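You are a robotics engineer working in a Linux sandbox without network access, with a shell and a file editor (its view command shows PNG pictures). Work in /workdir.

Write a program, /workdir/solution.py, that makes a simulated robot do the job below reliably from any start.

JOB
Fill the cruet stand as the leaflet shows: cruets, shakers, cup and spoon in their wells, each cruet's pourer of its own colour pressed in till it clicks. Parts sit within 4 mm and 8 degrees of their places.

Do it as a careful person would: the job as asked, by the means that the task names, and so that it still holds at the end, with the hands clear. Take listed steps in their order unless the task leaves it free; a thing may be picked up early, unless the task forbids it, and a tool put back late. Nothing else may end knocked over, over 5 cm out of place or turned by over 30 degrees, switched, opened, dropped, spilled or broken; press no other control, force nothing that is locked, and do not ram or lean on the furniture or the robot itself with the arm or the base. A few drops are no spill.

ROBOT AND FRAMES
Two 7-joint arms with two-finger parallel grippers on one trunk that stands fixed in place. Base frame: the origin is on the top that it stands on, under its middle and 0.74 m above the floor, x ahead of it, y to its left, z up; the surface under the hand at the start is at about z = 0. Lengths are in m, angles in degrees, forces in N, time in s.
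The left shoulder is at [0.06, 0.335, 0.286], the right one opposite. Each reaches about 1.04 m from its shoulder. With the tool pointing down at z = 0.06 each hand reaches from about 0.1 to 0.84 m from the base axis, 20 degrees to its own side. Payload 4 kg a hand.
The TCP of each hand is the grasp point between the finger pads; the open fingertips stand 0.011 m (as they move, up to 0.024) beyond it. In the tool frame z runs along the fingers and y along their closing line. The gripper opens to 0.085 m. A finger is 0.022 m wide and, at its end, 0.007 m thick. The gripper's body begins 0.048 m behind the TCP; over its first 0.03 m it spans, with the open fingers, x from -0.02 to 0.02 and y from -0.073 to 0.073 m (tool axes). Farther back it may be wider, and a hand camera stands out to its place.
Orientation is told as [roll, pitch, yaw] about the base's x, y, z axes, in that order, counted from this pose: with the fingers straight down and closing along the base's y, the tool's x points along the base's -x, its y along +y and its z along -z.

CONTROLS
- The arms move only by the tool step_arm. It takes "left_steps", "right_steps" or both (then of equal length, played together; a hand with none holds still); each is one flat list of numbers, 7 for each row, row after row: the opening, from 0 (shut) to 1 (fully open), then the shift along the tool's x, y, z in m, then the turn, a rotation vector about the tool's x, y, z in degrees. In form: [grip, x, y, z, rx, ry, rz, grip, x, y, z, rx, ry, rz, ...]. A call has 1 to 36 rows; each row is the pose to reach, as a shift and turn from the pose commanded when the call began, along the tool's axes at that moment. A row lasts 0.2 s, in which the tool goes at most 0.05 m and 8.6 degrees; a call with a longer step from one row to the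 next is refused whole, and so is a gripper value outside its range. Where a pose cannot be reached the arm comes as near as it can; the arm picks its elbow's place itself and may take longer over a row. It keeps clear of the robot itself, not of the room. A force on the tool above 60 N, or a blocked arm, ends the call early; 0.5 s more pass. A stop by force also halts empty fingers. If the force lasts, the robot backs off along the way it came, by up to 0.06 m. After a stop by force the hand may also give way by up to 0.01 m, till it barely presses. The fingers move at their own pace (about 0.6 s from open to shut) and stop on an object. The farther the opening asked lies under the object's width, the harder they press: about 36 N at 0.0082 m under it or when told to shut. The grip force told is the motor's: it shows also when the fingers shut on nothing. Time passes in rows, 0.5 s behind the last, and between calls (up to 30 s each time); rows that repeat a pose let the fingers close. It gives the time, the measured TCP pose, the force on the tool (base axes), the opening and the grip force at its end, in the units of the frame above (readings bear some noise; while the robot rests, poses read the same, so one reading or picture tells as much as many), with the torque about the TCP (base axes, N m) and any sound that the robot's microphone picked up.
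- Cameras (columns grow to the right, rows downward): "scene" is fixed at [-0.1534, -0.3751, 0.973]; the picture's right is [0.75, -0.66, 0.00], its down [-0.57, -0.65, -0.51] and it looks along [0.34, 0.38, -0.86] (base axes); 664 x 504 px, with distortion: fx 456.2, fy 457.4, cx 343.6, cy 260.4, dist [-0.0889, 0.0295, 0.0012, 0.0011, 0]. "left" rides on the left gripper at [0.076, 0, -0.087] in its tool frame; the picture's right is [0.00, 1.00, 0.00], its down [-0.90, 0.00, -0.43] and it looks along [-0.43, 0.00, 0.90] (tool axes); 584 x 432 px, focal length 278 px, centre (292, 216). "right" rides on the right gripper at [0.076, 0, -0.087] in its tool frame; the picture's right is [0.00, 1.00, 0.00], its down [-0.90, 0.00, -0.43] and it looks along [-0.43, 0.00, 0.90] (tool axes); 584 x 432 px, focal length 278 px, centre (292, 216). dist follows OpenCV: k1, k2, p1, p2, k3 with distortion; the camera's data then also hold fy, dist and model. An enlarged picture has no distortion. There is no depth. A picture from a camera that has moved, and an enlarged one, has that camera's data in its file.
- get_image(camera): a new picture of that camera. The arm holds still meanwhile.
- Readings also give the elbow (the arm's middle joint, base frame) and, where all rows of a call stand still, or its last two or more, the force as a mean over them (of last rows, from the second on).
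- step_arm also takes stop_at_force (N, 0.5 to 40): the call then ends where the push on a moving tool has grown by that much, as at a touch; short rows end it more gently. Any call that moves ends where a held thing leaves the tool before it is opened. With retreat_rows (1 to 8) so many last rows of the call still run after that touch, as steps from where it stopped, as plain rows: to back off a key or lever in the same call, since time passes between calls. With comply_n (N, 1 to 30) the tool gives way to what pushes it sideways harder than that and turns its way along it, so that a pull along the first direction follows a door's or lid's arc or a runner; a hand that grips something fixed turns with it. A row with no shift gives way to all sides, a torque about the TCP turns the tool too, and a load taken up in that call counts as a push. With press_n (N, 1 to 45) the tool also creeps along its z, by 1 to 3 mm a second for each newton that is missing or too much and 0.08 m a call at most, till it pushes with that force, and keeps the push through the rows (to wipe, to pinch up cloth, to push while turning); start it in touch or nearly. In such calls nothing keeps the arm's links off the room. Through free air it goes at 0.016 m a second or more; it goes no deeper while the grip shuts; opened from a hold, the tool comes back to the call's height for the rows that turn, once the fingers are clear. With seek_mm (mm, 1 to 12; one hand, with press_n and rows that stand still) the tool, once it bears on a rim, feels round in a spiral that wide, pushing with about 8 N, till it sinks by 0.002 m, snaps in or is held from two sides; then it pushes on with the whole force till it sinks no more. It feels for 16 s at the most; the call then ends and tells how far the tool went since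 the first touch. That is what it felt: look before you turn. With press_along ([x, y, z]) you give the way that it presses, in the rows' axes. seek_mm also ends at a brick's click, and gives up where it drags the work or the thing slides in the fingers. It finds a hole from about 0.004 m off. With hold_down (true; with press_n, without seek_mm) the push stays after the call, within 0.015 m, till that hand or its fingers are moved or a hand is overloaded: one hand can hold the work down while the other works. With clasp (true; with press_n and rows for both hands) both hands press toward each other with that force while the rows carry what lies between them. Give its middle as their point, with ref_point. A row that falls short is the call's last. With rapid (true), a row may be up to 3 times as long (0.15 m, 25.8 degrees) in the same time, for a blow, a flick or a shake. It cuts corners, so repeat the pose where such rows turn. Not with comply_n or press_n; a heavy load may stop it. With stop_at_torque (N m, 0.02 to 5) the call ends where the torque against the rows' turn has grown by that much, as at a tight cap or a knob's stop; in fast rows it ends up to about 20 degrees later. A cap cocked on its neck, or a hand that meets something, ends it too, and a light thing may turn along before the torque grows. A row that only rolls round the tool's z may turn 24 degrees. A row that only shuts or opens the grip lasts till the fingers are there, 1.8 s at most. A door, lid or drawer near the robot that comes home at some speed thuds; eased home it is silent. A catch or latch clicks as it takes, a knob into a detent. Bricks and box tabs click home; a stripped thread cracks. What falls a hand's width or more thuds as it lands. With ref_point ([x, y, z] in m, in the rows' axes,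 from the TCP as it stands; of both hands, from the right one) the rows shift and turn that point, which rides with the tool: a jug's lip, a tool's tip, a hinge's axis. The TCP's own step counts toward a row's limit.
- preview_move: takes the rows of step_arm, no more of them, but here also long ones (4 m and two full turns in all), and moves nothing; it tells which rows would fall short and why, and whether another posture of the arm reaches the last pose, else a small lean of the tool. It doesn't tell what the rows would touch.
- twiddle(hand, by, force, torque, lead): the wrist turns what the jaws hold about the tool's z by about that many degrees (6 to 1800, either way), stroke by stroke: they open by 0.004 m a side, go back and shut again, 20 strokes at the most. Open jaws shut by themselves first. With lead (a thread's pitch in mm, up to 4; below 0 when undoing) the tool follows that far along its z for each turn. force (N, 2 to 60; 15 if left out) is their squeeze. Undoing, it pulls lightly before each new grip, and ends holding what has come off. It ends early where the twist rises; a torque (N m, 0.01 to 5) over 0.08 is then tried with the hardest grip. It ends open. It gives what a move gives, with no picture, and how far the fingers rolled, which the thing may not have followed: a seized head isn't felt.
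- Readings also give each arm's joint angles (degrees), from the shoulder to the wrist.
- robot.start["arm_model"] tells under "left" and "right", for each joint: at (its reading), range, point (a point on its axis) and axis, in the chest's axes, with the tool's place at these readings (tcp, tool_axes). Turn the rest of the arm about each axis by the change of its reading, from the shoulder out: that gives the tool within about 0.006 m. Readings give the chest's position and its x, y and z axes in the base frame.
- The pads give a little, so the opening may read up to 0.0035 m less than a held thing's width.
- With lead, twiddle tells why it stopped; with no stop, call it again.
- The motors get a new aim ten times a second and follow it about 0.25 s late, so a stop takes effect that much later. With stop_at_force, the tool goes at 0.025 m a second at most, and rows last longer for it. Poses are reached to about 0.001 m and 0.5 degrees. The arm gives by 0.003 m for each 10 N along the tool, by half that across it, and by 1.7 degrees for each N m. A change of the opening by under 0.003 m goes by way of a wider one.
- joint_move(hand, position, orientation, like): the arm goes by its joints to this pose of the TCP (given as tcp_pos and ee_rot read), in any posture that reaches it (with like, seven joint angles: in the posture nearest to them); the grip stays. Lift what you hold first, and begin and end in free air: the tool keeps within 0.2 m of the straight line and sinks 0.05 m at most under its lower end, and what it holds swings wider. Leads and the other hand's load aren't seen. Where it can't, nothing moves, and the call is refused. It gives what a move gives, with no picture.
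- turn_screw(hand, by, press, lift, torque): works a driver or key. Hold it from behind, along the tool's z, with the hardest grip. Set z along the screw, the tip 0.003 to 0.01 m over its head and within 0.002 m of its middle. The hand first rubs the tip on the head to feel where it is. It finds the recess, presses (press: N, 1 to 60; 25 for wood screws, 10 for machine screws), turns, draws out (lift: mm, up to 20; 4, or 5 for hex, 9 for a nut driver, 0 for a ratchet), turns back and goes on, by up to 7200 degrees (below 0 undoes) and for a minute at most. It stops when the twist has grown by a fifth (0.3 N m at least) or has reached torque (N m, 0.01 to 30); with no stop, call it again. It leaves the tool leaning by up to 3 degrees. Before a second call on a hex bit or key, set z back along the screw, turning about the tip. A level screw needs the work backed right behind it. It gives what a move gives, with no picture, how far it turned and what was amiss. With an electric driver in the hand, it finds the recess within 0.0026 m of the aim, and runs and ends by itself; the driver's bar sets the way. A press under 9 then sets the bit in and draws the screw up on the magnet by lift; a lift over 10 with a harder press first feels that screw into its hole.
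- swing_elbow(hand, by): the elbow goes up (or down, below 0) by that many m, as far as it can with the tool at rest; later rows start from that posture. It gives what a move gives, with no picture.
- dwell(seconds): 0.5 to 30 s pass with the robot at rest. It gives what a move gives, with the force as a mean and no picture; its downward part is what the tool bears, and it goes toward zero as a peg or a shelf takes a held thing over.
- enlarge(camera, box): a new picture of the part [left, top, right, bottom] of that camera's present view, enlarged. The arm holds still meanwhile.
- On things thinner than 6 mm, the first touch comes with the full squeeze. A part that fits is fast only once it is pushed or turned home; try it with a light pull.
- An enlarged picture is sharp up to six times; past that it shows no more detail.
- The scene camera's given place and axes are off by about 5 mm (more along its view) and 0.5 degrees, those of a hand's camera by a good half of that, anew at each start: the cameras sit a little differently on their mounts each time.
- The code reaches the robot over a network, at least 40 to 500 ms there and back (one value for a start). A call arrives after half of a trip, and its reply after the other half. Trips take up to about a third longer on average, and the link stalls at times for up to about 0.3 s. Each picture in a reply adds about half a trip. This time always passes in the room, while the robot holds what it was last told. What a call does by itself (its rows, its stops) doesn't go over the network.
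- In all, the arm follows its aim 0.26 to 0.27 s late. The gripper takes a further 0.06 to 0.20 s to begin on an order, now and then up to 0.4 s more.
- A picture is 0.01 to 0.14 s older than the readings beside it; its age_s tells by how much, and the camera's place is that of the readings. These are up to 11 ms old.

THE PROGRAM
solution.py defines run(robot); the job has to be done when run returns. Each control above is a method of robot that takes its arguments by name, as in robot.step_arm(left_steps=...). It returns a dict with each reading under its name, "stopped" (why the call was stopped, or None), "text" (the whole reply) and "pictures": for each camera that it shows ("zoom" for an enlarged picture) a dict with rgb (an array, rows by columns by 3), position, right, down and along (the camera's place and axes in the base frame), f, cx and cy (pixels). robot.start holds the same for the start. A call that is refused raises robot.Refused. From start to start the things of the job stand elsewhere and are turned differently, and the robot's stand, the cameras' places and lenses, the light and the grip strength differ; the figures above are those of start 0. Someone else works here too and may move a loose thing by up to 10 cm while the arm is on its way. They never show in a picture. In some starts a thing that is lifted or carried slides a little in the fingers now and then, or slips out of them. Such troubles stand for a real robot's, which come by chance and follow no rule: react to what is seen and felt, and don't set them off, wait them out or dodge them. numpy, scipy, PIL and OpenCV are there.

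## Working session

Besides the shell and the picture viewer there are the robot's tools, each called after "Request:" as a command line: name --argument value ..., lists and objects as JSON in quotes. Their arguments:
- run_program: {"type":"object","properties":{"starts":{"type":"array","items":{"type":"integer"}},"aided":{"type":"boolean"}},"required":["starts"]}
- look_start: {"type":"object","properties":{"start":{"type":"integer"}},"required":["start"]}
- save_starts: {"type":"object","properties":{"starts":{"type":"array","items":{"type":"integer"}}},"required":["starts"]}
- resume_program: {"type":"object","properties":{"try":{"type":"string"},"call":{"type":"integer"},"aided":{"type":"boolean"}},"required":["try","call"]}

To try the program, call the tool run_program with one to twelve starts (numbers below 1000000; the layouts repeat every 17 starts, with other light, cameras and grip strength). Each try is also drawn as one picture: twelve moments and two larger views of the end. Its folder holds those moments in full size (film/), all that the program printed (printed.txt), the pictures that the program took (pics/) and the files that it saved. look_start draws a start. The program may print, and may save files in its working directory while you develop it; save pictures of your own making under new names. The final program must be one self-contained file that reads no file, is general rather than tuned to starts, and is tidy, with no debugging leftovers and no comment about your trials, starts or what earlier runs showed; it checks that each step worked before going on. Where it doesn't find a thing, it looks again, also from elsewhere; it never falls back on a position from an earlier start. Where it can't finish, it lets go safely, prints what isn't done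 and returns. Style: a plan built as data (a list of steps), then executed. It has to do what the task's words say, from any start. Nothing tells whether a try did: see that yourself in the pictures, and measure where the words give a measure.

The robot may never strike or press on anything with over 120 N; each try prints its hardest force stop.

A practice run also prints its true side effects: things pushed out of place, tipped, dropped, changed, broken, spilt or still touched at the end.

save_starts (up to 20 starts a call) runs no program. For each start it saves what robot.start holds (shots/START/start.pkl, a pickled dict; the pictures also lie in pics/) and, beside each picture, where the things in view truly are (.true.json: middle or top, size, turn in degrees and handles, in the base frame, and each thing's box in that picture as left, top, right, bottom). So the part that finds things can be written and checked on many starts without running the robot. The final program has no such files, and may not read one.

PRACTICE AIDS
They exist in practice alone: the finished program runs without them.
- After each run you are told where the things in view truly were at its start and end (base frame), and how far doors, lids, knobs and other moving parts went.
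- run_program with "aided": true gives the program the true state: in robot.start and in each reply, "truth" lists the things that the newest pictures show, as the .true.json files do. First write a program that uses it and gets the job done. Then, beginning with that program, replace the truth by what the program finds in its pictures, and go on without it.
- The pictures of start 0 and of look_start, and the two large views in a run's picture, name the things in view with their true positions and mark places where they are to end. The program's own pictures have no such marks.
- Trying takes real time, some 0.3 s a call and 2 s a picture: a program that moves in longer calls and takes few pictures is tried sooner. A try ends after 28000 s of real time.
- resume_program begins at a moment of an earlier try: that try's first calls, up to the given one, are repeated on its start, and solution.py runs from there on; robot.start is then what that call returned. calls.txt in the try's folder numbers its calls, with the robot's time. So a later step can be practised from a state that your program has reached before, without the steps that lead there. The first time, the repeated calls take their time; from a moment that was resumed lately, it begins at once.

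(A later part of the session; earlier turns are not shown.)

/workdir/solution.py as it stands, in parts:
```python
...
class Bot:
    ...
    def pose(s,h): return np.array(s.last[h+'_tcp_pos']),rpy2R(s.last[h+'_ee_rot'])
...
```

Request:
run_program --starts '[24,19]' --aided true

```text
start 24: the program ran to its end; ended at 165 s after 76 calls; force stops 0; side effects: none; picture: runs/007_start24/film.png
truly, at the start (base frame, m): cruet stand middle [0.308, -0.05, 0.019], turned -90.0 degrees; oil cruet middle [0.322, 0.376, 0.071], turned -121.0 degrees; balsamic cruet middle [0.558, 0.319, 0.022], turned -88.0 degrees; lemon cruet middle [0.206, 0.342, 0.059], turned 25.0 degrees; syrup cruet middle [0.453, 0.398, 0.071], turned -167.0 degrees; steel mixing cup middle [0.388, -0.488, 0.033], turned 177.0 degrees; steel tablespoon middle [0.332, -0.369, 0.016], turned 146.0 degrees; salt shaker middle [0.301, 0.116, 0.034], turned -176.0 degrees; pepper shaker middle [0.172, 0.167, 0.018], turned -85.0 degrees; green pourer middle [0.194, -0.028, 0.029], turned -140.0 degrees; purple pourer middle [0.456, 0.01, 0.029], turned 173.0 degrees; yellow pourer middle [0.438, -0.195, 0.029], turned -117.0 degrees; orange pourer middle [0.389, -0.356, 0.041], turned 40.0 degrees; leaflet middle [0.613, -0.071, 0.133], turned -93.0 degrees; drying board middle [0.347, -0.335, 0.018], turned -92.0 degrees; bamboo board middle [0.359, 0.272, 0.006], turned -86.0 degrees
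truly, at the end (base frame, m): cruet stand middle [0.308, -0.05, 0.019], turned -90.0 degrees; oil cruet middle [0.322, 0.376, 0.071], turned -121.0 degrees; balsamic cruet middle [0.558, 0.319, 0.022], turned -88.0 degrees; lemon cruet middle [0.206, 0.342, 0.059], turned 25.0 degrees; syrup cruet middle [0.453, 0.398, 0.071], turned -167.0 degrees; steel mixing cup middle [0.388, -0.488, 0.033], turned 177.0 degrees; steel tablespoon middle [0.332, -0.369, 0.016], turned 146.0 degrees; salt shaker middle [0.301, 0.116, 0.034], turned -176.0 degrees; pepper shaker middle [0.172, 0.167, 0.018], turned -85.0 degrees; green pourer middle [0.194, -0.028, 0.029], turned -140.0 degrees; purple pourer middle [0.456, 0.01, 0.029], turned 173.0 degrees; yellow pourer middle [0.438, -0.195, 0.029], turned -117.0 degrees; orange pourer middle [0.389, -0.356, 0.041], turned 40.0 degrees; bamboo board middle [0.359, 0.272, 0.006], turned -86.0 degrees; drying board middle [0.347, -0.335, 0.018], turned -92.0 degrees; folded t-shirt middle [0.326, 0.7, 0.03], turned -89.0 degrees
7.6   -7.5 -122.6  124.3  -11.5   44.7   22.2] t 104.4
   like [-135.4   -8.2 -119.7  124.2  -12.8   45.2   23.5] dq max 25.0 6 dt 2.7 real 1.0
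jmove right [ 0.38 -0.36  0.36] err mm [ 0.3 -0.6  0.4] deg [-0.  -0.3 -0.1] None q [-117.4   -9.2  -98.    94.1   -9.3   84.4   20.1] t 109.0
   like [-119.3   -8.4 -101.1   94.1   -8.3   84.4   18.9] dq max 40.0 5 dt 3.4 real 1.2
jmove left [ 0.2823 -0.05    0.3591] err mm [-0.2 -0.1 -0. ] deg [ 0.1  -0.   -0.09] None q [ 93.7  16.3  39.8  81.5  -3.3  81.1 -55. ] t 114.2
   like [ 93.9  16.2  39.9  81.6  -3.4  81.  -55.1] dq max 85.0 0 dt 5.2 real 2.2
jmove left [ 0.308  -0.0494  0.2428] err mm [ 0.   0.2 -0.6] deg [-0.   -0.3  -0.11] None q [74.9 24.5 25.8 89.5 -9.9 69.5 42.7] t 122.0
   like [ 78.   25.1  30.8  89.4 -12.3  70.2  44.9] dq max 100.0 6 dt 6.3 real 2.4
jmove left [ 0.308  -0.0024  0.267 ] err mm [0.1 0.1 0. ] deg [ 0.2  -0.1   0.12] None q [  70.5   11.3   27.8  103.8  -15.5   59.1 -126.4] t 133.1
   like [  71.6   11.4   29.2  104.   -16.2   59.1 -125.6] dq max 168.0 6 dt 9.9 real 4.0
jmove left [0.2822 0.116  0.1939] err mm [-0.4  0.3 -0.2] deg [-0.2   0.1   0.17] None q [ 88.8   5.9  43.6 126.    1.6  44.4 -46.8] t 139.7
   like [ 93.3   6.3  48.5 126.    0.9  44.5 -45.8] dq max 81.0 6 dt 5.4 real 2.1
jmove left [0.1532 0.167  0.1779] err mm [ 0.3  0.  -0.5] deg [-0.2   0.2  -0.23] None q [ 70.6  -7.5  -0.4 141.5   9.8  43.9 -77.7] t 144.5
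   like [ 72.   -7.5   0.3 141.5  10.3  44.1 -79. ] dq max 43.0 2 dt 3.5 real 1.3
jmove left [0.3032 0.376  0.2309] err mm [-0.3 -0.2  0.2] deg [-0.1  -0.    0.09] None q [ 41.7 -14.1  44.6 130.8  12.   52.4  -4.2] t 150.8
   like [ 43.6 -14.6  45.8 131.   12.9  52.4  -5.3] dq max 72.0 6 dt 5.1 real 1.9
jmove left [0.5392 0.319  0.1819] err mm [ 0.5  0.5 -0.2] deg [-0.1   0.1   0.09] None q [ 30.7  29.6  43.6 100.1 -26.8  52.9  23.1] t 155.4
   like [ 30.8  29.4  43.4 100.4 -26.4  52.5  22.8] dq max 43.0 1 dt 3.3 real 1.3
no ik left [0.18715292 0.342      0.21887537]
jmove left [0.243  0.342  0.2157] err mm [-0.8  0.3  0. ] deg [ 0.1   0.1  -0.02] None q [  1.4  -0.3   4.3 127.3   0.8  65.6   2.6] t 160.1
   like [ -2.9  -0.2   0.2 127.1   0.7  65.6   2.7] dq max 43.0 2 dt 3.4 real 1.2
jmove left [0.4342 0.398  0.2309] err mm [ 0.1  0.5 -0.2] deg [-0.   0.2 -0. ] None q [-11.    9.9   0.9 111.3  -2.1  51.7  13.1] t 163.5
   like [-1.170e+01  9.800e+00  1.000e-01  1.114e+02 -2.000e+00  5.150e+01
  1.290e+01] dq max 16.0 3 dt 2.1 real 0.7
real 81.81844115257263

start 19: the program ran to its end; ended at 167 s after 76 calls; force stops 0; side effects: none; picture: runs/007_start19/film.png
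truly, at the start (base frame, m): cruet stand middle [0.34, 0.125, 0.019], turned -179.0 degrees; oil cruet middle [0.348, 0.358, 0.071], turned -35.0 degrees; balsamic cruet middle [0.26, 0.287, 0.059], turned -123.0 degrees; lemon cruet middle [0.472, 0.262, 0.059], turned 93.0 degrees; syrup cruet middle [0.256, 0.628, 0.059], turned 91.0 degrees; steel mixing cup middle [0.326, -0.134, 0.04], turned -32.0 degrees; steel tablespoon middle [0.242, -0.253, 0.008], turned 53.0 degrees; salt shaker middle [0.392, 0.435, 0.047], turned -142.0 degrees; pepper shaker middle [0.174, 0.441, 0.018], turned 89.0 degrees; green pourer middle [0.405, 0.019, 0.013], turned 29.0 degrees; purple pourer middle [0.408, -0.063, 0.041], turned 114.0 degrees; yellow pourer middle [0.35, -0.276, 0.029], turned 102.0 degrees; orange pourer middle [0.337, 0.007, 0.029], turned 157.0 degrees; leaflet middle [0.623, 0.101, 0.133], turned -92.0 degrees; drying board middle [0.356, -0.137, 0.018], turned -90.0 degrees; bamboo board middle [0.356, 0.453, 0.006], turned -90.0 degrees
truly, at the end (base frame, m): cruet stand middle [0.34, 0.125, 0.019], turned -179.0 degrees; oil cruet middle [0.348, 0.358, 0.071], turned -35.0 degrees; balsamic cruet middle [0.26, 0.287, 0.059], turned -123.0 degrees; lemon cruet middle [0.472, 0.262, 0.059], turned 93.0 degrees; syrup cruet middle [0.256, 0.628, 0.059], turned 91.0 degrees; steel mixing cup middle [0.326, -0.134, 0.04], turned -32.0 degrees; steel tablespoon middle [0.242, -0.253, 0.008], turned 53.0 degrees; salt shaker middle [0.392, 0.435, 0.047], turned -142.0 degrees; pepper shaker middle [0.174, 0.441, 0.018], turned 89.0 degrees; green pourer middle [0.405, 0.019, 0.013], turned 29.0 degrees; purple pourer middle [0.408, -0.063, 0.041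], turned 114.0 degrees; yellow pourer middle [0.35, -0.276, 0.029], turned 102.0 degrees; orange pourer middle [0.337, 0.007, 0.029], turned 157.0 degrees; bamboo board middle [0.356, 0.453, 0.006], turned -90.0 degrees; folded t-shirt middle [0.325, 0.9, 0.03], turned -89.0 degrees; red t-shirt middle [0.114, 0.892, 0.02], its own corners (two of the hem, then the upper outer ends) [[0.07, 0.913, 0.001], [0.101, 0.909, 0.002], [0.052, 0.922, 0.003], [0.144, 0.838, 0.001]], the middle of its top edge [0.121, 0.961, 0.002], 28% lying open
54e+02  8.300e+00  5.040e+01
 -6.200e+01] t 101.8
   like [ 57.   20.4   0.  105.6   8.2  50.2 -62. ] dq max 48.0 6 dt 4.0 real 1.4
jmove right [ 0.38 -0.36  0.36] err mm [-0.1  0.   0.6] deg [ 0.  -0.3  0.1] None q [ 0.4  0.8  6.2 95.8 -0.1 83.1  5.8] t 108.2
   like [-5.5  1.2  0.1 95.6 -0.  83.2  5.6] dq max 68.0 6 dt 5.0 real 1.9
jmove left [0.3143 0.125  0.3591] err mm [-0.4 -0.1  0.4] deg [-0.1   0.2   0.19] None q [ 46.7  -2.7   2.4 100.    6.   76.7 -45.5] t 113.0
   like [ 4.440e+01 -2.600e+00  1.000e-01  1.001e+02  6.100e+00  7.650e+01
 -4.540e+01] dq max 73.0 6 dt 4.8 real 2.2
jmove left [0.34   0.1256 0.2428] err mm [-0.4 -0.2 -0.4] deg [-0.  0. -0.] None q [ 37.1  10.2   0.  108.    1.3  62.8  52.4] t 120.9
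   like [3.700e+01 1.010e+01 1.000e-01 1.079e+02 1.300e+00 6.280e+01 5.240e+01] dq max 98.0 6 dt 6.6 real 2.5
jmove left [0.34   0.1726 0.267 ] err mm [-0.5 -0.1 -0.3] deg [-0.2  0.  -0.1] None q [  26.1    1.5    7.8  114.3  -12.9   61.2 -102.3] t 131.6
   like [ 1.870e+01  1.700e+00  1.000e-01  1.140e+02 -1.250e+01  6.120e+01
 -1.029e+02] dq max 155.0 6 dt 9.4 real 3.6
jmove left [0.3732 0.435  0.2069] err mm [ 0.3 -0.4  0.1] deg [0.1  0.1  0.11] None q [ 21.2   6.4  46.8 122.7 -10.6  46.6  32. ] t 141.4
   like [ 21.3   6.5  47.2 122.8 -11.   46.5  32.6] dq max 135.0 6 dt 8.4 real 3.3
no ik left [0.15515292 0.441      0.17787537]
jmove left [0.211  0.441  0.1747] err mm [-0.2 -0.2 -0.4] deg [ 0.  -0.1 -0. ] None q [ 24.7   4.3  56.2 134.2   3.6  54.   29.4] t 145.1
   like [ 26.6   4.6  58.3 134.1   3.3  54.1  29.8] dq max 14.0 4 dt 2.3 real 0.8
jmove left [0.3292 0.358  0.2309] err mm [ 0.5  0.2 -0.2] deg [ 0.   0.3 -0.1] None q [ 41.2  -8.1  43.6 127.9   6.8  50.9  -1.4] t 149.7
   like [ 42.9  -8.7  44.7 128.2   7.6  50.7  -2.5] dq max 32.0 6 dt 3.2 real 1.1
jmove left [0.2412 0.287  0.2189] err mm [ 0.3 -0.3 -0.2] deg [0.1  0.1  0.21] None q [ 37.  -17.7  14.2 138.3   9.2  52.5 -28.6] t 154.0
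   like [ 35.8 -17.8  13.4 138.4   8.8  52.3 -27.7] dq max 30.0 2 dt 2.9 real 1.0
jmove left [0.4532 0.262  0.2189] err mm [ 0.6  0.3 -0.7] deg [-0.1   0.2   0.09] None q [ 30.5  13.5  24.4 110.2  -6.1  50.3  -3.5] t 158.4
   like [ 32.3  13.4  26.3 110.4  -6.5  50.2  -3. ] dq max 31.0 1 dt 3.0 real 1.1
jmove left [0.2372 0.628  0.2189] err mm [-0.3  0.1 -0.2] deg [-0.1  -0.1   0.09] None q [-34.5   9.9  36.3 115.7 -16.   54.9  79.3] t 165.4
   like [-35.9   9.7  34.4 115.7 -15.4  54.6  78.6] dq max 82.0 6 dt 5.7 real 2.1
real 82.53897953033447
```

```bash
cd /workdir; for d in $(ls -d runs/* | tail -2); do echo $d; grep -E "real [0-9.]{6}|refused|no ik|stopped" $d/printed.txt | cut -c1-200; done
```

```text
runs/007_start19
no ik left [0.15515292 0.441      0.17787537]
real 82.53897953033447
runs/007_start24
no ik left [0.18715292 0.342      0.21887537]
real 81.81844115257263
```

```bash
cd /workdir; sed -i '1a import builtins\n_f=open("out.txt","w")\ndef print(*a): builtins.print(*a,file=_f,flush=True)' solution.py; head -5 solution.py; cp solution.py dev/collect1.py
```

```text
import numpy as np, time, pickle, cv2
import builtins
_f=open("out.txt","w")
def print(*a): builtins.print(*a,file=_f,flush=True)
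from scipy.spatial.transform import Rotation as Rot
```

Request:
run_program --starts '[17,18,20,21,22,23,25,26]' --aided true

```text
start 17: the program ran to its end; ended at 147 s after 79 calls; force stops 0; side effects: none; picture: runs/008_start17/film.png
truly, at the start (base frame, m): cruet stand middle [0.322, 0.069, 0.019], turned -93.0 degrees; oil cruet middle [0.457, 0.241, 0.071], turned 36.0 degrees; balsamic cruet middle [0.39, 0.538, 0.059], turned 90.0 degrees; lemon cruet middle [0.2, 0.432, 0.059], turned 12.0 degrees; syrup cruet middle [0.262, 0.269, 0.071], turned -105.0 degrees; steel mixing cup middle [0.193, -0.181, 0.028], turned -32.0 degrees; steel tablespoon middle [0.288, -0.117, 0.024], turned 104.0 degrees; salt shaker middle [0.306, 0.335, 0.047], turned 127.0 degrees; pepper shaker middle [0.181, 0.206, 0.035], turned -59.0 degrees; green pourer middle [0.205, -0.346, 0.029], turned 59.0 degrees; purple pourer middle [0.488, -0.341, 0.041], turned -26.0 degrees; yellow pourer middle [0.2, -0.262, 0.029], turned 152.0 degrees; orange pourer middle [0.442, -0.252, 0.041], turned 15.0 degrees; leaflet middle [0.62, 0.042, 0.133], turned -92.0 degrees; drying board middle [0.372, -0.238, 0.018], turned -90.0 degrees; bamboo board middle [0.359, 0.361, 0.006], turned -90.0 degrees
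truly, at the end (base frame, m): cruet stand middle [0.322, 0.069, 0.019], turned -93.0 degrees; oil cruet middle [0.457, 0.241, 0.071], turned 36.0 degrees; balsamic cruet middle [0.39, 0.538, 0.059], turned 90.0 degrees; lemon cruet middle [0.2, 0.432, 0.059], turned 12.0 degrees; syrup cruet middle [0.262, 0.269, 0.071], turned -105.0 degrees; steel mixing cup middle [0.193, -0.181, 0.028], turned -32.0 degrees; steel tablespoon middle [0.288, -0.117, 0.024], turned 104.0 degrees; salt shaker middle [0.306, 0.335, 0.047], turned 127.0 degrees; pepper shaker middle [0.181, 0.206, 0.035], turned -59.0 degrees; green pourer middle [0.205, -0.346, 0.029], turned 59.0 degrees; purple pourer middle [0.488, -0.341, 0.041], turned -26.0 degrees; yellow pourer middle [0.2, -0.262, 0.029], turned 152.0 degrees; orange pourer middle [0.442, -0.252, 0.041], turned 15.0 degrees; bamboo board middle [0.359, 0.361, 0.006], turned -90.0 degrees; drying board middle [0.372, -0.238, 0.018], turned -90.0 degrees

start 18: the program ran to its end; ended at 132 s after 70 calls; force stops 0; side effects: none; picture: runs/008_start18/film.png
truly, at the start (base frame, m): cruet stand middle [0.277, -0.098, 0.019], turned 2.0 degrees; balsamic cruet middle [0.247, 0.464, 0.022], turned -134.0 degrees; lemon cruet middle [0.14, 0.165, 0.022], turned 92.0 degrees; steel mixing cup middle [0.459, -0.266, 0.04], turned -154.0 degrees; steel tablespoon middle [0.32, -0.506, 0.012], turned 3.0 degrees; salt shaker middle [0.28, 0.12, 0.047], turned -151.0 degrees; pepper shaker middle [0.436, 0.175, 0.047], turned -93.0 degrees; green pourer middle [0.42, -0.552, 0.029], turned -10.0 degrees; yellow pourer middle [0.349, -0.272, 0.025], turned -92.0 degrees; orange pourer middle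 [0.368, -0.295, 0.041], turned -51.0 degrees; leaflet middle [0.63, -0.084, 0.133], turned -89.0 degrees; drying board middle [0.354, -0.375, 0.018], turned -89.0 degrees; bamboo board middle [0.359, 0.198, 0.006], turned -90.0 degrees
truly, at the end (base frame, m): cruet stand middle [0.277, -0.098, 0.019], turned 2.0 degrees; oil cruet middle [0.289, 0.386, 0.059], turned -101.0 degrees; balsamic cruet middle [0.247, 0.464, 0.022], turned -134.0 degrees; lemon cruet middle [0.14, 0.165, 0.022], turned 92.0 degrees; syrup cruet middle [0.416, 0.348, 0.059], turned 166.0 degrees; steel mixing cup middle [0.459, -0.266, 0.04], turned -154.0 degrees; steel tablespoon middle [0.32, -0.506, 0.012], turned 3.0 degrees; salt shaker middle [0.28, 0.12, 0.047], turned -151.0 degrees; pepper shaker middle [0.436, 0.175, 0.047], turned -93.0 degrees; green pourer middle [0.42, -0.552, 0.029], turned -10.0 degrees; purple pourer middle [0.223, -0.541, 0.029], turned -117.0 degrees; yellow pourer middle [0.349, -0.272, 0.025], turned -92.0 degrees; orange pourer middle [0.368, -0.295, 0.041], turned -51.0 degrees; bamboo board middle [0.359, 0.198, 0.006], turned -90.0 degrees; drying board middle [0.354, -0.375, 0.018], turned -89.0 degrees; folded t-shirt middle [0.326, 0.65, 0.03], turned -89.0 degrees

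start 20: the program ran to its end; ended at 150 s after 73 calls; force stops 0; side effects: none; picture: runs/008_start20/film.png
truly, at the start (base frame, m): cruet stand middle [0.23, 0.01, 0.019], turned -86.0 degrees; oil cruet middle [0.193, 0.358, 0.059], turned 63.0 degrees; balsamic cruet middle [0.44, 0.121, 0.059], turned 148.0 degrees; lemon cruet middle [0.439, 0.312, 0.071], turned 39.0 degrees; syrup cruet middle [0.225, 0.233, 0.071], turned 13.0 degrees; steel mixing cup middle [0.549, -0.325, 0.026], turned -68.0 degrees; steel tablespoon middle [0.41, -0.168, 0.008], turned 56.0 degrees; salt shaker middle [0.461, 0.396, 0.047], turned 137.0 degrees; pepper shaker middle [0.455, 0.236, 0.047], turned -91.0 degrees; green pourer middle [0.183, -0.402, 0.029], turned -174.0 degrees; purple pourer middle [0.341, -0.39, 0.041], turned -53.0 degrees; yellow pourer middle [0.27, -0.482, 0.013], turned 1.0 degrees; orange pourer middle [0.473, -0.146, 0.029], turned 105.0 degrees; leaflet middle [0.628, 0.0, 0.133], turned -90.0 degrees; drying board middle [0.357, -0.292, 0.018], turned -88.0 degrees; bamboo board middle [0.342, 0.315, 0.006], turned -88.0 degrees
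truly, at the end (base frame, m): cruet stand middle [0.23, 0.01, 0.019], turned -86.0 degrees; oil cruet middle [0.193, 0.358, 0.059], turned 63.0 degrees; balsamic cruet middle [0.44, 0.121, 0.059], turned 148.0 degrees; lemon cruet middle [0.439, 0.312, 0.071], turned 39.0 degrees; syrup cruet middle [0.225, 0.233, 0.071], turned 13.0 degrees; steel mixing cup middle [0.549, -0.325, 0.026], turned -68.0 degrees; steel tablespoon middle [0.41, -0.168, 0.008], turned 56.0 degrees; salt shaker middle [0.461, 0.396, 0.047], turned 137.0 degrees; pepper shaker middle [0.455, 0.236, 0.047], turned -91.0 degrees; green pourer middle [0.183, -0.402, 0.029], turned -174.0 degrees; purple pourer middle [0.341, -0.39, 0.041], turned -53.0 degrees; yellow pourer middle [0.27, -0.482, 0.013], turned 1.0 degrees; orange pourer middle [0.473, -0.146, 0.029], turned 105.0 degrees; bamboo board middle [0.342, 0.315, 0.006], turned -88.0 degrees; drying board middle [0.357, -0.292, 0.018], turned -88.0 degrees

start 21: the program ran to its end; ended at 142 s after 73 calls; force stops 0; side effects: none; picture: runs/008_start21/film.png
truly, at the start (base frame, m): cruet stand middle [0.316, 0.058, 0.019], turned -90.0 degrees; oil cruet middle [0.208, 0.358, 0.059], turned 100.0 degrees; balsamic cruet middle [0.163, 0.403, 0.022], turned -84.0 degrees; lemon cruet middle [0.377, 0.336, 0.071], turned -17.0 degrees; syrup cruet middle [0.277, 0.26, 0.071], turned -115.0 degrees; steel mixing cup middle [0.345, -0.169, 0.04], turned 111.0 degrees; steel tablespoon middle [0.162, -0.132, 0.004], turned 129.0 degrees; salt shaker middle [0.546, 0.363, 0.017], turned -89.0 degrees; pepper shaker middle [0.356, 0.516, 0.035], turned 158.0 degrees; green pourer middle [0.332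, -0.501, 0.013], turned -91.0 degrees; purple pourer middle [0.421, 0.143, 0.029], turned -76.0 degrees; yellow pourer middle [0.215, -0.331, 0.029], turned 5.0 degrees; orange pourer middle [0.45, -0.21, 0.041], turned -105.0 degrees; drying board middle [0.356, -0.237, 0.018], turned -90.0 degrees; leaflet middle [0.615, 0.054, 0.133], turned -91.0 degrees; bamboo board middle [0.362, 0.347, 0.006], turned -88.0 degrees
truly, at the end (base frame, m): cruet stand middle [0.316, 0.058, 0.019], turned -90.0 degrees; oil cruet middle [0.208, 0.358, 0.059], turned 100.0 degrees; balsamic cruet middle [0.163, 0.403, 0.022], turned -84.0 degrees; lemon cruet middle [0.377, 0.336, 0.071], turned -17.0 degrees; syrup cruet middle [0.277, 0.26, 0.071], turned -115.0 degrees; steel mixing cup middle [0.345, -0.169, 0.04], turned 111.0 degrees; steel tablespoon middle [0.162, -0.132, 0.004], turned 129.0 degrees; salt shaker middle [0.546, 0.363, 0.017], turned -89.0 degrees; pepper shaker middle [0.356, 0.516, 0.035], turned 158.0 degrees; green pourer middle [0.332, -0.501, 0.013], turned -91.0 degrees; purple pourer middle [0.421, 0.143, 0.029], turned -76.0 degrees; yellow pourer middle [0.215, -0.331, 0.029], turned 5.0 degrees; orange pourer middle [0.45, -0.21, 0.041], turned -105.0 degrees; bamboo board middle [0.362, 0.347, 0.006], turned -88.0 degrees; drying board middle [0.356, -0.237, 0.018], turned -90.0 degrees; leaflet middle [0.615, 0.054, 0.133], turned -91.0 degrees

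start 22: the program ran to its end; ended at 153 s after 79 calls; force stops 0; side effects: none; picture: runs/008_start22/film.png
truly, at the start (base frame, m): cruet stand middle [0.259, 0.023, 0.019], turned -180.0 degrees; oil cruet middle [0.195, 0.394, 0.059], turned -83.0 degrees; balsamic cruet middle [0.352, 0.318, 0.071], turned 159.0 degrees; lemon cruet middle [0.462, 0.39, 0.071], turned -171.0 degrees; syrup cruet middle [0.324, 0.533, 0.059], turned -133.0 degrees; steel mixing cup middle [0.368, -0.133, 0.04], turned 174.0 degrees; steel tablespoon middle [0.462, -0.283, 0.016], turned -6.0 degrees; salt shaker middle [0.467, 0.184, 0.035], turned 45.0 degrees; pepper shaker middle [0.452, 0.533, 0.017], turned 2.0 degrees; green pourer middle [0.467, -0.099, 0.041], turned 100.0 degrees; purple pourer middle [0.332, -0.313, 0.041], turned -160.0 degrees; yellow pourer middle [0.48, -0.156, 0.041], turned -123.0 degrees; orange pourer middle [0.452, -0.027, 0.029], turned 24.0 degrees; drying board middle [0.358, -0.209, 0.018], turned -97.0 degrees; leaflet middle [0.628, 0.064, 0.133], turned -89.0 degrees; bamboo board middle [0.347, 0.358, 0.006], turned -89.0 degrees
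truly, at the end (base frame, m): cruet stand middle [0.259, 0.023, 0.019], turned -180.0 degrees; oil cruet middle [0.195, 0.394, 0.059], turned -83.0 degrees; balsamic cruet middle [0.352, 0.318, 0.071], turned 159.0 degrees; lemon cruet middle [0.462, 0.39, 0.071], turned -171.0 degrees; syrup cruet middle [0.324, 0.533, 0.059], turned -133.0 degrees; steel mixing cup middle [0.368, -0.133, 0.04], turned 174.0 degrees; steel tablespoon middle [0.462, -0.283, 0.016], turned -6.0 degrees; salt shaker middle [0.467, 0.184, 0.035], turned 45.0 degrees; pepper shaker middle [0.452, 0.533, 0.017], turned 2.0 degrees; green pourer middle [0.467, -0.099, 0.041], turned 100.0 degrees; purple pourer middle [0.332, -0.313, 0.041], turned -160.0 degrees; yellow pourer middle [0.48, -0.156, 0.041], turned -123.0 degrees; orange pourer middle [0.452, -0.027, 0.029], turned 24.0 degrees; bamboo board middle [0.347, 0.358, 0.006], turned -89.0 degrees; folded t-shirt middle [0.325, 0.8, 0.03], turned -89.0 degrees; folded t-shirt middle [0.333, 0.803, 0.01], turned -91.0 degrees

start 23: the program ran to its end; ended at 157 s after 79 calls; force stops 0; side effects: none; picture: runs/008_start23/film.png
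truly, at the start (base frame, m): cruet stand middle [0.35, 0.039, 0.019], turned -16.0 degrees; oil cruet middle [0.257, 0.556, 0.022], turned 1.0 degrees; balsamic cruet middle [0.554, 0.353, 0.022], turned 90.0 degrees; lemon cruet middle [0.206, 0.364, 0.059], turned 126.0 degrees; syrup cruet middle [0.322, 0.413, 0.071], turned 23.0 degrees; steel mixing cup middle [0.438, -0.236, 0.04], turned 23.0 degrees; steel tablespoon middle [0.345, -0.36, 0.014], turned -9.0 degrees; salt shaker middle [0.179, 0.506, 0.018], turned -94.0 degrees; pepper shaker middle [0.187, 0.236, 0.035], turned 128.0 degrees; green pourer middle [0.438, -0.134, 0.041], turned 120.0 degrees; purple pourer middle [0.297, -0.386, 0.013], turned -43.0 degrees; yellow pourer middle [0.201, -0.372, 0.029], turned -170.0 degrees; orange pourer middle [0.18, -0.257, 0.029], turned 92.0 degrees; leaflet middle [0.619, 0.03, 0.133], turned -90.0 degrees; drying board middle [0.356, -0.237, 0.018], turned -90.0 degrees; bamboo board middle [0.356, 0.353, 0.006], turned -90.0 degrees
truly, at the end (base frame, m): cruet stand middle [0.35, 0.039, 0.019], turned -16.0 degrees; oil cruet middle [0.257, 0.556, 0.022], turned 1.0 degrees; balsamic cruet middle [0.554, 0.353, 0.022], turned 90.0 degrees; lemon cruet middle [0.206, 0.364, 0.059], turned 126.0 degrees; syrup cruet middle [0.322, 0.413, 0.071], turned 23.0 degrees; steel mixing cup middle [0.438, -0.236, 0.04], turned 23.0 degrees; steel tablespoon middle [0.345, -0.36, 0.014], turned -9.0 degrees; salt shaker middle [0.179, 0.506, 0.018], turned -94.0 degrees; pepper shaker middle [0.187, 0.236, 0.035], turned 128.0 degrees; green pourer middle [0.438, -0.134, 0.041], turned 120.0 degrees; purple pourer middle [0.297, -0.386, 0.013],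 turned -43.0 degrees; yellow pourer middle [0.201, -0.372, 0.029], turned -170.0 degrees; orange pourer middle [0.18, -0.257, 0.029], turned 92.0 degrees; bamboo board middle [0.356, 0.353, 0.006], turned -90.0 degrees; drying board middle [0.356, -0.237, 0.018], turned -90.0 degrees; folded t-shirt middle [0.326, 0.8, 0.03], turned -89.0 degrees

start 25: the program ran to its end; ended at 135 s after 70 calls; force stops 0; side effects: none; picture: runs/008_start25/film.png
truly, at the start (base frame, m): cruet stand middle [0.192, -0.132, 0.019], turned 171.0 degrees; oil cruet middle [0.435, 0.116, 0.071], turned 64.0 degrees; balsamic cruet middle [0.421, -0.05, 0.059], turned -3.0 degrees; lemon cruet middle [0.205, 0.255, 0.059], turned -59.0 degrees; syrup cruet middle [0.176, 0.022, 0.059], turned 129.0 degrees; steel mixing cup middle [0.469, -0.537, 0.04], turned 7.0 degrees; steel tablespoon middle [0.256, -0.536, 0.024], turned -147.0 degrees; salt shaker middle [0.309, 0.309, 0.035], turned -53.0 degrees; pepper shaker middle [0.262, 0.061, 0.047], turned 22.0 degrees; green pourer middle [0.417, -0.427, 0.041], turned 105.0 degrees; purple pourer middle [0.442, -0.258, 0.029], turned -103.0 degrees; yellow pourer middle [0.192, -0.351, 0.029], turned 60.0 degrees; orange pourer middle [0.385, -0.509, 0.041], turned -162.0 degrees; leaflet middle [0.625, -0.118, 0.133], turned -89.0 degrees; drying board middle [0.369, -0.49, 0.018], turned -92.0 degrees; bamboo board middle [0.364, 0.143, 0.006], turned -85.0 degrees
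truly, at the end (base frame, m): cruet stand middle [0.192, -0.132, 0.019], turned 171.0 degrees; oil cruet middle [0.435, 0.116, 0.071], turned 64.0 degrees; balsamic cruet middle [0.421, -0.05, 0.059], turned -3.0 degrees; lemon cruet middle [0.205, 0.255, 0.059], turned -59.0 degrees; syrup cruet middle [0.176, 0.022, 0.059], turned 129.0 degrees; steel mixing cup middle [0.469, -0.537, 0.04], turned 7.0 degrees; steel tablespoon middle [0.256, -0.536, 0.024], turned -147.0 degrees; pepper shaker middle [0.262, 0.061, 0.047], turned 22.0 degrees; green pourer middle [0.417, -0.427, 0.041], turned 105.0 degrees; purple pourer middle [0.442, -0.258, 0.029], turned -103.0 degrees; yellow pourer middle [0.192, -0.351, 0.029], turned 60.0 degrees; orange pourer middle [0.385, -0.509, 0.041], turned -162.0 degrees; bamboo board middle [0.364, 0.143, 0.006], turned -85.0 degrees; drying board middle [0.369, -0.49, 0.018], turned -92.0 degrees; leaflet middle [0.625, -0.118, 0.133], turned -89.0 degrees

start 26: the program ran to its end; ended at 140 s after 73 calls; force stops 0; side effects: none; picture: runs/008_start26/film.png
truly, at the start (base frame, m): cruet stand middle [0.235, 0.022, 0.019], turned -91.0 degrees; oil cruet middle [0.316, 0.474, 0.059], turned 79.0 degrees; balsamic cruet middle [0.343, 0.39, 0.071], turned 67.0 degrees; lemon cruet middle [0.293, 0.203, 0.071], turned 114.0 degrees; syrup cruet middle [0.42, 0.122, 0.059], turned 10.0 degrees; steel mixing cup middle [0.285, -0.209, 0.04], turned 16.0 degrees; steel tablespoon middle [0.419, -0.207, 0.015], turned -166.0 degrees; salt shaker middle [0.156, 0.225, 0.035], turned 167.0 degrees; pepper shaker middle [0.48, 0.325, 0.017], turned -87.0 degrees; green pourer middle [0.22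, -0.453, 0.029], turned -127.0 degrees; purple pourer middle [0.276, -0.356, 0.025], turned 91.0 degrees; yellow pourer middle [0.15, -0.374, 0.029], turned -99.0 degrees; orange pourer middle [0.385, -0.485, 0.013], turned -1.0 degrees; leaflet middle [0.567, 0.019, 0.133], turned -90.0 degrees; drying board middle [0.306, -0.287, 0.018], turned -90.0 degrees
truly, at the end (base frame, m): cruet stand middle [0.235, 0.022, 0.019], turned -91.0 degrees; oil cruet middle [0.316, 0.474, 0.059], turned 79.0 degrees; balsamic cruet middle [0.343, 0.39, 0.071], turned 67.0 degrees; lemon cruet middle [0.293, 0.203, 0.071], turned 114.0 degrees; syrup cruet middle [0.42, 0.122, 0.059], turned 10.0 degrees; steel mixing cup middle [0.285, -0.209, 0.04], turned 16.0 degrees; steel tablespoon middle [0.419, -0.207, 0.015], turned -166.0 degrees; salt shaker middle [0.156, 0.225, 0.035], turned 167.0 degrees; pepper shaker middle [0.48, 0.325, 0.017], turned -87.0 degrees; green pourer middle [0.22, -0.453, 0.029], turned -127.0 degrees; purple pourer middle [0.276, -0.356, 0.025], turned 91.0 degrees; yellow pourer middle [0.15, -0.374, 0.029], turned -99.0 degrees; orange pourer middle [0.385, -0.485, 0.013], turned -1.0 degrees; leaflet middle [0.567, 0.019, 0.133], turned -90.0 degrees; bamboo board middle [0.306, 0.303, 0.006], turned -90.0 degrees; drying board middle [0.306, -0.287, 0.018], turned -90.0 degrees
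```

Request:
run_program --starts '[27,28,29,30,31,32,33]' --aided true

```text
start 27: the program ran to its end; ended at 147 s after 79 calls; force stops 0; side effects: none; picture: runs/009_start27/film.png
truly, at the start (base frame, m): cruet stand middle [0.21, 0.084, 0.019], turned -172.0 degrees; oil cruet middle [0.393, 0.437, 0.071], turned 83.0 degrees; balsamic cruet middle [0.471, 0.149, 0.059], turned -10.0 degrees; lemon cruet middle [0.399, 0.197, 0.059], turned 169.0 degrees; syrup cruet middle [0.432, 0.308, 0.071], turned 115.0 degrees; steel mixing cup middle [0.207, -0.321, 0.033], turned 165.0 degrees; steel tablespoon middle [0.414, -0.15, 0.014], turned 175.0 degrees; salt shaker middle [0.43, 0.518, 0.035], turned 62.0 degrees; pepper shaker middle [0.469, 0.453, 0.047], turned -4.0 degrees; green pourer middle [0.398, -0.25, 0.041], turned 59.0 degrees; purple pourer middle [0.456, -0.173, 0.041], turned 25.0 degrees; orange pourer middle [0.324, -0.316, 0.041], turned 84.0 degrees; drying board middle [0.356, -0.237, 0.018], turned -90.0 degrees; leaflet middle [0.621, 0.099, 0.133], turned -93.0 degrees; bamboo board middle [0.356, 0.353, 0.006], turned -90.0 degrees
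truly, at the end (base frame, m): cruet stand middle [0.21, 0.084, 0.019], turned -172.0 degrees; oil cruet middle [0.393, 0.437, 0.071], turned 83.0 degrees; balsamic cruet middle [0.471, 0.149, 0.059], turned -10.0 degrees; lemon cruet middle [0.399, 0.197, 0.059], turned 169.0 degrees; syrup cruet middle [0.432, 0.308, 0.071], turned 115.0 degrees; steel mixing cup middle [0.207, -0.321, 0.033], turned 165.0 degrees; steel tablespoon middle [0.414, -0.15, 0.014], turned 175.0 degrees; salt shaker middle [0.43, 0.518, 0.035], turned 62.0 degrees; pepper shaker middle [0.469, 0.453, 0.047], turned -4.0 degrees; green pourer middle [0.398, -0.25, 0.041], turned 59.0 degrees; purple pourer middle [0.456, -0.173, 0.041], turned 25.0 degrees; yellow pourer middle [0.225, -0.401, 0.029], turned 5.0 degrees; orange pourer middle [0.324, -0.316, 0.041], turned 84.0 degrees; bamboo board middle [0.356, 0.353, 0.006], turned -90.0 degrees; leaflet middle [0.621, 0.099, 0.133], turned -93.0 degrees; drying board middle [0.356, -0.237, 0.018], turned -90.0 degrees

start 28: the program ran to its end; ended at 146 s after 73 calls; force stops 0; side effects: none; picture: runs/009_start28/film.png
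truly, at the start (base frame, m): cruet stand middle [0.287, -0.059, 0.019], turned -90.0 degrees; oil cruet middle [0.452, -0.035, 0.059], turned 156.0 degrees; balsamic cruet middle [0.332, 0.195, 0.071], turned 101.0 degrees; lemon cruet middle [0.354, 0.471, 0.022], turned 172.0 degrees; syrup cruet middle [0.414, 0.239, 0.071], turned 98.0 degrees; steel mixing cup middle [0.345, -0.272, 0.04], turned 58.0 degrees; steel tablespoon middle [0.127, -0.237, 0.004], turned 92.0 degrees; salt shaker middle [0.176, 0.357, 0.017], turned 80.0 degrees; pepper shaker middle [0.46, 0.062, 0.035], turned -167.0 degrees; green pourer middle [0.29, -0.483, 0.029], turned 146.0 degrees; purple pourer middle [0.47, -0.15, 0.029], turned -55.0 degrees; yellow pourer middle [0.199, -0.436, 0.029], turned 162.0 degrees; orange pourer middle [0.221, -0.251, 0.029], turned 73.0 degrees; leaflet middle [0.613, -0.022, 0.133], turned -90.0 degrees; drying board middle [0.356, -0.337, 0.018], turned -90.0 degrees; bamboo board middle [0.334, 0.257, 0.006], turned -99.0 degrees
truly, at the end (base frame, m): cruet stand middle [0.287, -0.059, 0.019], turned -90.0 degrees; oil cruet middle [0.452, -0.035, 0.059], turned 156.0 degrees; balsamic cruet middle [0.332, 0.195, 0.071], turned 101.0 degrees; lemon cruet middle [0.354, 0.471, 0.022], turned 172.0 degrees; syrup cruet middle [0.414, 0.239, 0.071], turned 98.0 degrees; steel mixing cup middle [0.345, -0.272, 0.04], turned 58.0 degrees; steel tablespoon middle [0.127, -0.237, 0.004], turned 92.0 degrees; salt shaker middle [0.176, 0.357, 0.017], turned 80.0 degrees; pepper shaker middle [0.46, 0.062, 0.035], turned -167.0 degrees; green pourer middle [0.29, -0.483, 0.029], turned 146.0 degrees; purple pourer middle [0.47, -0.15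, 0.029], turned -55.0 degrees; yellow pourer middle [0.199, -0.436, 0.029], turned 162.0 degrees; orange pourer middle [0.221, -0.251, 0.029], turned 73.0 degrees; bamboo board middle [0.334, 0.257, 0.006], turned -99.0 degrees; drying board middle [0.356, -0.337, 0.018], turned -90.0 degrees; leaflet middle [0.613, -0.022, 0.133], turned -90.0 degrees

start 29: the program ran to its end; ended at 150 s after 76 calls; force stops 0; side effects: none; picture: runs/009_start29/film.png
truly, at the start (base frame, m): cruet stand middle [0.316, -0.042, 0.019], turned -90.0 degrees; oil cruet middle [0.57, 0.293, 0.022], turned 85.0 degrees; lemon cruet middle [0.448, 0.227, 0.071], turned 100.0 degrees; steel mixing cup middle [0.441, -0.344, 0.04], turned 83.0 degrees; steel tablespoon middle [0.4, -0.098, 0.039], turned 61.0 degrees; salt shaker middle [0.238, 0.428, 0.035], turned 45.0 degrees; pepper shaker middle [0.24, 0.326, 0.047], turned -132.0 degrees; green pourer middle [0.324, -0.451, 0.041], turned -155.0 degrees; purple pourer middle [0.467, -0.035, 0.029], turned -131.0 degrees; yellow pourer middle [0.211, -0.132, 0.029], turned 110.0 degrees; orange pourer middle [0.445, -0.253, 0.029], turned -97.0 degrees; leaflet middle [0.61, -0.032, 0.133], turned -89.0 degrees; drying board middle [0.348, -0.374, 0.018], turned -100.0 degrees; bamboo board middle [0.361, 0.237, 0.006], turned -90.0 degrees
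truly, at the end (base frame, m): cruet stand middle [0.316, -0.042, 0.019], turned -90.0 degrees; oil cruet middle [0.57, 0.293, 0.022], turned 85.0 degrees; balsamic cruet middle [0.183, 0.25, 0.059], turned 122.0 degrees; lemon cruet middle [0.448, 0.227, 0.071], turned 100.0 degrees; syrup cruet middle [0.27, 0.213, 0.071], turned 104.0 degrees; steel mixing cup middle [0.441, -0.344, 0.04], turned 83.0 degrees; steel tablespoon middle [0.4, -0.098, 0.039], turned 61.0 degrees; salt shaker middle [0.238, 0.428, 0.035], turned 45.0 degrees; pepper shaker middle [0.24, 0.326, 0.047], turned -132.0 degrees; green pourer middle [0.324, -0.451, 0.041], turned -155.0 degrees; purple pourer middle [0.467, -0.035, 0.029], turned -131.0 degrees; yellow pourer middle [0.211, -0.132, 0.029], turned 110.0 degrees; orange pourer middle [0.445, -0.253, 0.029], turned -97.0 degrees; bamboo board middle [0.361, 0.237, 0.006], turned -90.0 degrees; drying board middle [0.348, -0.374, 0.018], turned -100.0 degrees

start 30: the program ran to its end; ended at 140 s after 73 calls; force stops 0; side effects: none; picture: runs/009_start30/film.png
truly, at the start (base frame, m): cruet stand middle [0.287, -0.031, 0.019], turned -94.0 degrees; oil cruet middle [0.194, 0.273, 0.059], turned 86.0 degrees; balsamic cruet middle [0.197, 0.353, 0.059], turned -113.0 degrees; lemon cruet middle [0.562, 0.264, 0.022], turned -90.0 degrees; syrup cruet middle [0.352, 0.422, 0.059], turned 96.0 degrees; steel mixing cup middle [0.178, -0.228, 0.028], turned -36.0 degrees; steel tablespoon middle [0.227, -0.448, 0.007], turned -144.0 degrees; salt shaker middle [0.434, 0.397, 0.035], turned -171.0 degrees; pepper shaker middle [0.357, 0.156, 0.047], turned 105.0 degrees; green pourer middle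 [0.306, -0.514, 0.029], turned 58.0 degrees; purple pourer middle [0.426, -0.044, 0.029], turned -107.0 degrees; yellow pourer middle [0.396, -0.292, 0.041], turned -114.0 degrees; orange pourer middle [0.489, -0.308, 0.029], turned -75.0 degrees; leaflet middle [0.609, -0.029, 0.133], turned -87.0 degrees; drying board middle [0.356, -0.337, 0.018], turned -90.0 degrees; bamboo board middle [0.356, 0.253, 0.006], turned -90.0 degrees
truly, at the end (base frame, m): cruet stand middle [0.287, -0.031, 0.019], turned -94.0 degrees; oil cruet middle [0.194, 0.273, 0.059], turned 86.0 degrees; balsamic cruet middle [0.197, 0.353, 0.059], turned -113.0 degrees; lemon cruet middle [0.562, 0.264, 0.022], turned -90.0 degrees; syrup cruet middle [0.352, 0.422, 0.059], turned 96.0 degrees; steel mixing cup middle [0.178, -0.228, 0.028], turned -36.0 degrees; steel tablespoon middle [0.227, -0.448, 0.007], turned -144.0 degrees; salt shaker middle [0.434, 0.397, 0.035], turned -171.0 degrees; pepper shaker middle [0.357, 0.156, 0.047], turned 105.0 degrees; green pourer middle [0.306, -0.514, 0.029], turned 58.0 degrees; purple pourer middle [0.426, -0.044, 0.029], turned -107.0 degrees; yellow pourer middle [0.396, -0.292, 0.041], turned -114.0 degrees; orange pourer middle [0.489, -0.308, 0.029], turned -75.0 degrees; bamboo board middle [0.356, 0.253, 0.006], turned -90.0 degrees; folded t-shirt middle [0.326, 0.7, 0.03], turned -89.0 degrees; folded t-shirt middle [0.334, 0.703, 0.01], turned -91.0 degrees

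start 31: the program ran to its end; ended at 148 s after 76 calls; force stops 0; side effects: none; picture: runs/009_start31/film.png
truly, at the start (base frame, m): cruet stand middle [0.235, 0.111, 0.019], turned -87.0 degrees; balsamic cruet middle [0.275, 0.589, 0.059], turned -76.0 degrees; lemon cruet middle [0.52, 0.604, 0.022], turned -2.0 degrees; syrup cruet middle [0.453, 0.248, 0.059], turned 0.0 degrees; steel mixing cup middle [0.199, -0.317, 0.028], turned -129.0 degrees; steel tablespoon middle [0.464, -0.236, 0.008], turned -55.0 degrees; salt shaker middle [0.168, 0.379, 0.017], turned -89.0 degrees; pepper shaker middle [0.344, 0.466, 0.047], turned -45.0 degrees; green pourer middle [0.204, -0.084, 0.029], turned 133.0 degrees; purple pourer middle [0.424, -0.33, 0.029], turned -171.0 degrees; yellow pourer middle [0.398, -0.206, 0.041], turned -141.0 degrees; orange pourer middle [0.466, -0.108, 0.041], turned -124.0 degrees; leaflet middle [0.626, 0.119, 0.133], turned -89.0 degrees; bamboo board middle [0.356, 0.403, 0.006], turned -90.0 degrees; drying board middle [0.356, -0.187, 0.018], turned -90.0 degrees
truly, at the end (base frame, m): cruet stand middle [0.235, 0.111, 0.019], turned -87.0 degrees; oil cruet middle [0.351, 0.381, 0.071], turned 152.0 degrees; balsamic cruet middle [0.275, 0.589, 0.059], turned -76.0 degrees; syrup cruet middle [0.453, 0.248, 0.059], turned 0.0 degrees; steel mixing cup middle [0.199, -0.317, 0.028], turned -129.0 degrees; steel tablespoon middle [0.464, -0.236, 0.008], turned -55.0 degrees; salt shaker middle [0.168, 0.379, 0.017], turned -89.0 degrees; pepper shaker middle [0.344, 0.466, 0.047], turned -45.0 degrees; green pourer middle [0.204, -0.084, 0.029], turned 133.0 degrees; purple pourer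 middle [0.424, -0.33, 0.029], turned -171.0 degrees; yellow pourer middle [0.398, -0.206, 0.041], turned -141.0 degrees; orange pourer middle [0.466, -0.108, 0.041], turned -124.0 degrees; leaflet middle [0.626, 0.119, 0.133], turned -89.0 degrees; bamboo board middle [0.356, 0.403, 0.006], turned -90.0 degrees; drying board middle [0.356, -0.187, 0.018], turned -90.0 degrees

start 32: the program ran to its end; ended at 156 s after 79 calls; force stops 0; side effects: none; picture: runs/009_start32/film.png
truly, at the start (base frame, m): cruet stand middle [0.245, 0.163, 0.019], turned 74.0 degrees; oil cruet middle [0.446, 0.524, 0.071], turned 14.0 degrees; balsamic cruet middle [0.376, 0.557, 0.071], turned 29.0 degrees; lemon cruet middle [0.185, 0.36, 0.059], turned 124.0 degrees; syrup cruet middle [0.47, 0.442, 0.071], turned 51.0 degrees; steel mixing cup middle [0.467, -0.166, 0.04], turned 125.0 degrees; steel tablespoon middle [0.371, -0.095, 0.016], turned 121.0 degrees; salt shaker middle [0.211, 0.513, 0.035], turned -54.0 degrees; pepper shaker middle [0.4, 0.273, 0.035], turned 129.0 degrees; green pourer middle [0.395, -0.276, 0.041], turned -96.0 degrees; purple pourer middle [0.474, -0.269, 0.041], turned -180.0 degrees; yellow pourer middle [0.451, -0.013, 0.029], turned -51.0 degrees; orange pourer middle [0.214, -0.149, 0.029], turned 45.0 degrees; drying board middle [0.35, -0.156, 0.018], turned -86.0 degrees; leaflet middle [0.608, 0.132, 0.133], turned -88.0 degrees; bamboo board middle [0.356, 0.453, 0.006], turned -90.0 degrees
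truly, at the end (base frame, m): cruet stand middle [0.245, 0.163, 0.019], turned 74.0 degrees; oil cruet middle [0.446, 0.524, 0.071], turned 14.0 degrees; balsamic cruet middle [0.376, 0.557, 0.071], turned 29.0 degrees; lemon cruet middle [0.185, 0.36, 0.059], turned 124.0 degrees; syrup cruet middle [0.47, 0.442, 0.071], turned 51.0 degrees; steel mixing cup middle [0.467, -0.166, 0.04], turned 125.0 degrees; steel tablespoon middle [0.371, -0.095, 0.016], turned 121.0 degrees; salt shaker middle [0.211, 0.513, 0.035], turned -54.0 degrees; pepper shaker middle [0.4, 0.273, 0.035], turned 129.0 degrees; green pourer middle [0.395, -0.276, 0.041], turned -96.0 degrees; purple pourer middle [0.474, -0.269, 0.041], turned -180.0 degrees; yellow pourer middle [0.451, -0.013, 0.029], turned -51.0 degrees; orange pourer middle [0.214, -0.149, 0.029], turned 45.0 degrees; bamboo board middle [0.356, 0.453, 0.006], turned -90.0 degrees; leaflet middle [0.608, 0.132, 0.133], turned -88.0 degrees; drying board middle [0.35, -0.156, 0.018], turned -86.0 degrees

start 33: the program ran to its end; ended at 140 s after 70 calls; force stops 0; side effects: none; picture: runs/009_start33/film.png
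truly, at the start (base frame, m): cruet stand middle [0.31, -0.008, 0.019], turned -20.0 degrees; oil cruet middle [0.329, 0.3, 0.071], turned 72.0 degrees; balsamic cruet middle [0.198, 0.312, 0.059], turned -15.0 degrees; lemon cruet middle [0.465, 0.455, 0.022], turned 1.0 degrees; syrup cruet middle [0.267, 0.201, 0.071], turned 91.0 degrees; steel mixing cup middle [0.255, -0.485, 0.028], turned -7.0 degrees; steel tablespoon middle [0.407, -0.492, 0.004], turned -112.0 degrees; salt shaker middle [0.248, 0.431, 0.035], turned 107.0 degrees; pepper shaker middle [0.32, 0.431, 0.017], turned -1.0 degrees; green pourer middle [0.158, -0.342, 0.013], turned -128.0 degrees; purple pourer middle [0.169, -0.253, 0.013], turned -99.0 degrees; yellow pourer middle [0.323, -0.251, 0.041], turned 78.0 degrees; orange pourer middle [0.338, -0.169, 0.029], turned 73.0 degrees; leaflet middle [0.615, -0.07, 0.133], turned -92.0 degrees; drying board middle [0.347, -0.335, 0.018], turned -95.0 degrees
truly, at the end (base frame, m): cruet stand middle [0.31, -0.008, 0.019], turned -20.0 degrees; oil cruet middle [0.329, 0.3, 0.071], turned 72.0 degrees; balsamic cruet middle [0.198, 0.312, 0.059], turned -15.0 degrees; lemon cruet middle [0.465, 0.455, 0.022], turned 1.0 degrees; syrup cruet middle [0.267, 0.201, 0.071], turned 91.0 degrees; steel mixing cup middle [0.255, -0.485, 0.028], turned -7.0 degrees; steel tablespoon middle [0.407, -0.492, 0.004], turned -112.0 degrees; salt shaker middle [0.248, 0.431, 0.035], turned 107.0 degrees; green pourer middle [0.158, -0.342, 0.013], turned -128.0 degrees; purple pourer middle [0.169, -0.253, 0.013], turned -99.0 degrees; yellow pourer middle [0.323, -0.251, 0.041], turned 78.0 degrees; orange pourer middle [0.338, -0.169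, 0.029], turned 73.0 degrees; bamboo board middle [0.367, 0.254, 0.006], turned -89.0 degrees; drying board middle [0.347, -0.335, 0.018], turned -95.0 degrees
```

```bash
cd /workdir; grep -E "refused|stopped" runs/*/out.txt | cut -c1-220; ls runs
```

```text
002_start1
003_start4
004_start4
005_start14
006_start14
007_start19
007_start24
008_start17
008_start18
008_start20
008_start21
008_start22
008_start23
008_start25
008_start26
009_start27
009_start28
009_start29
009_start30
009_start31
009_start32
009_start33
```

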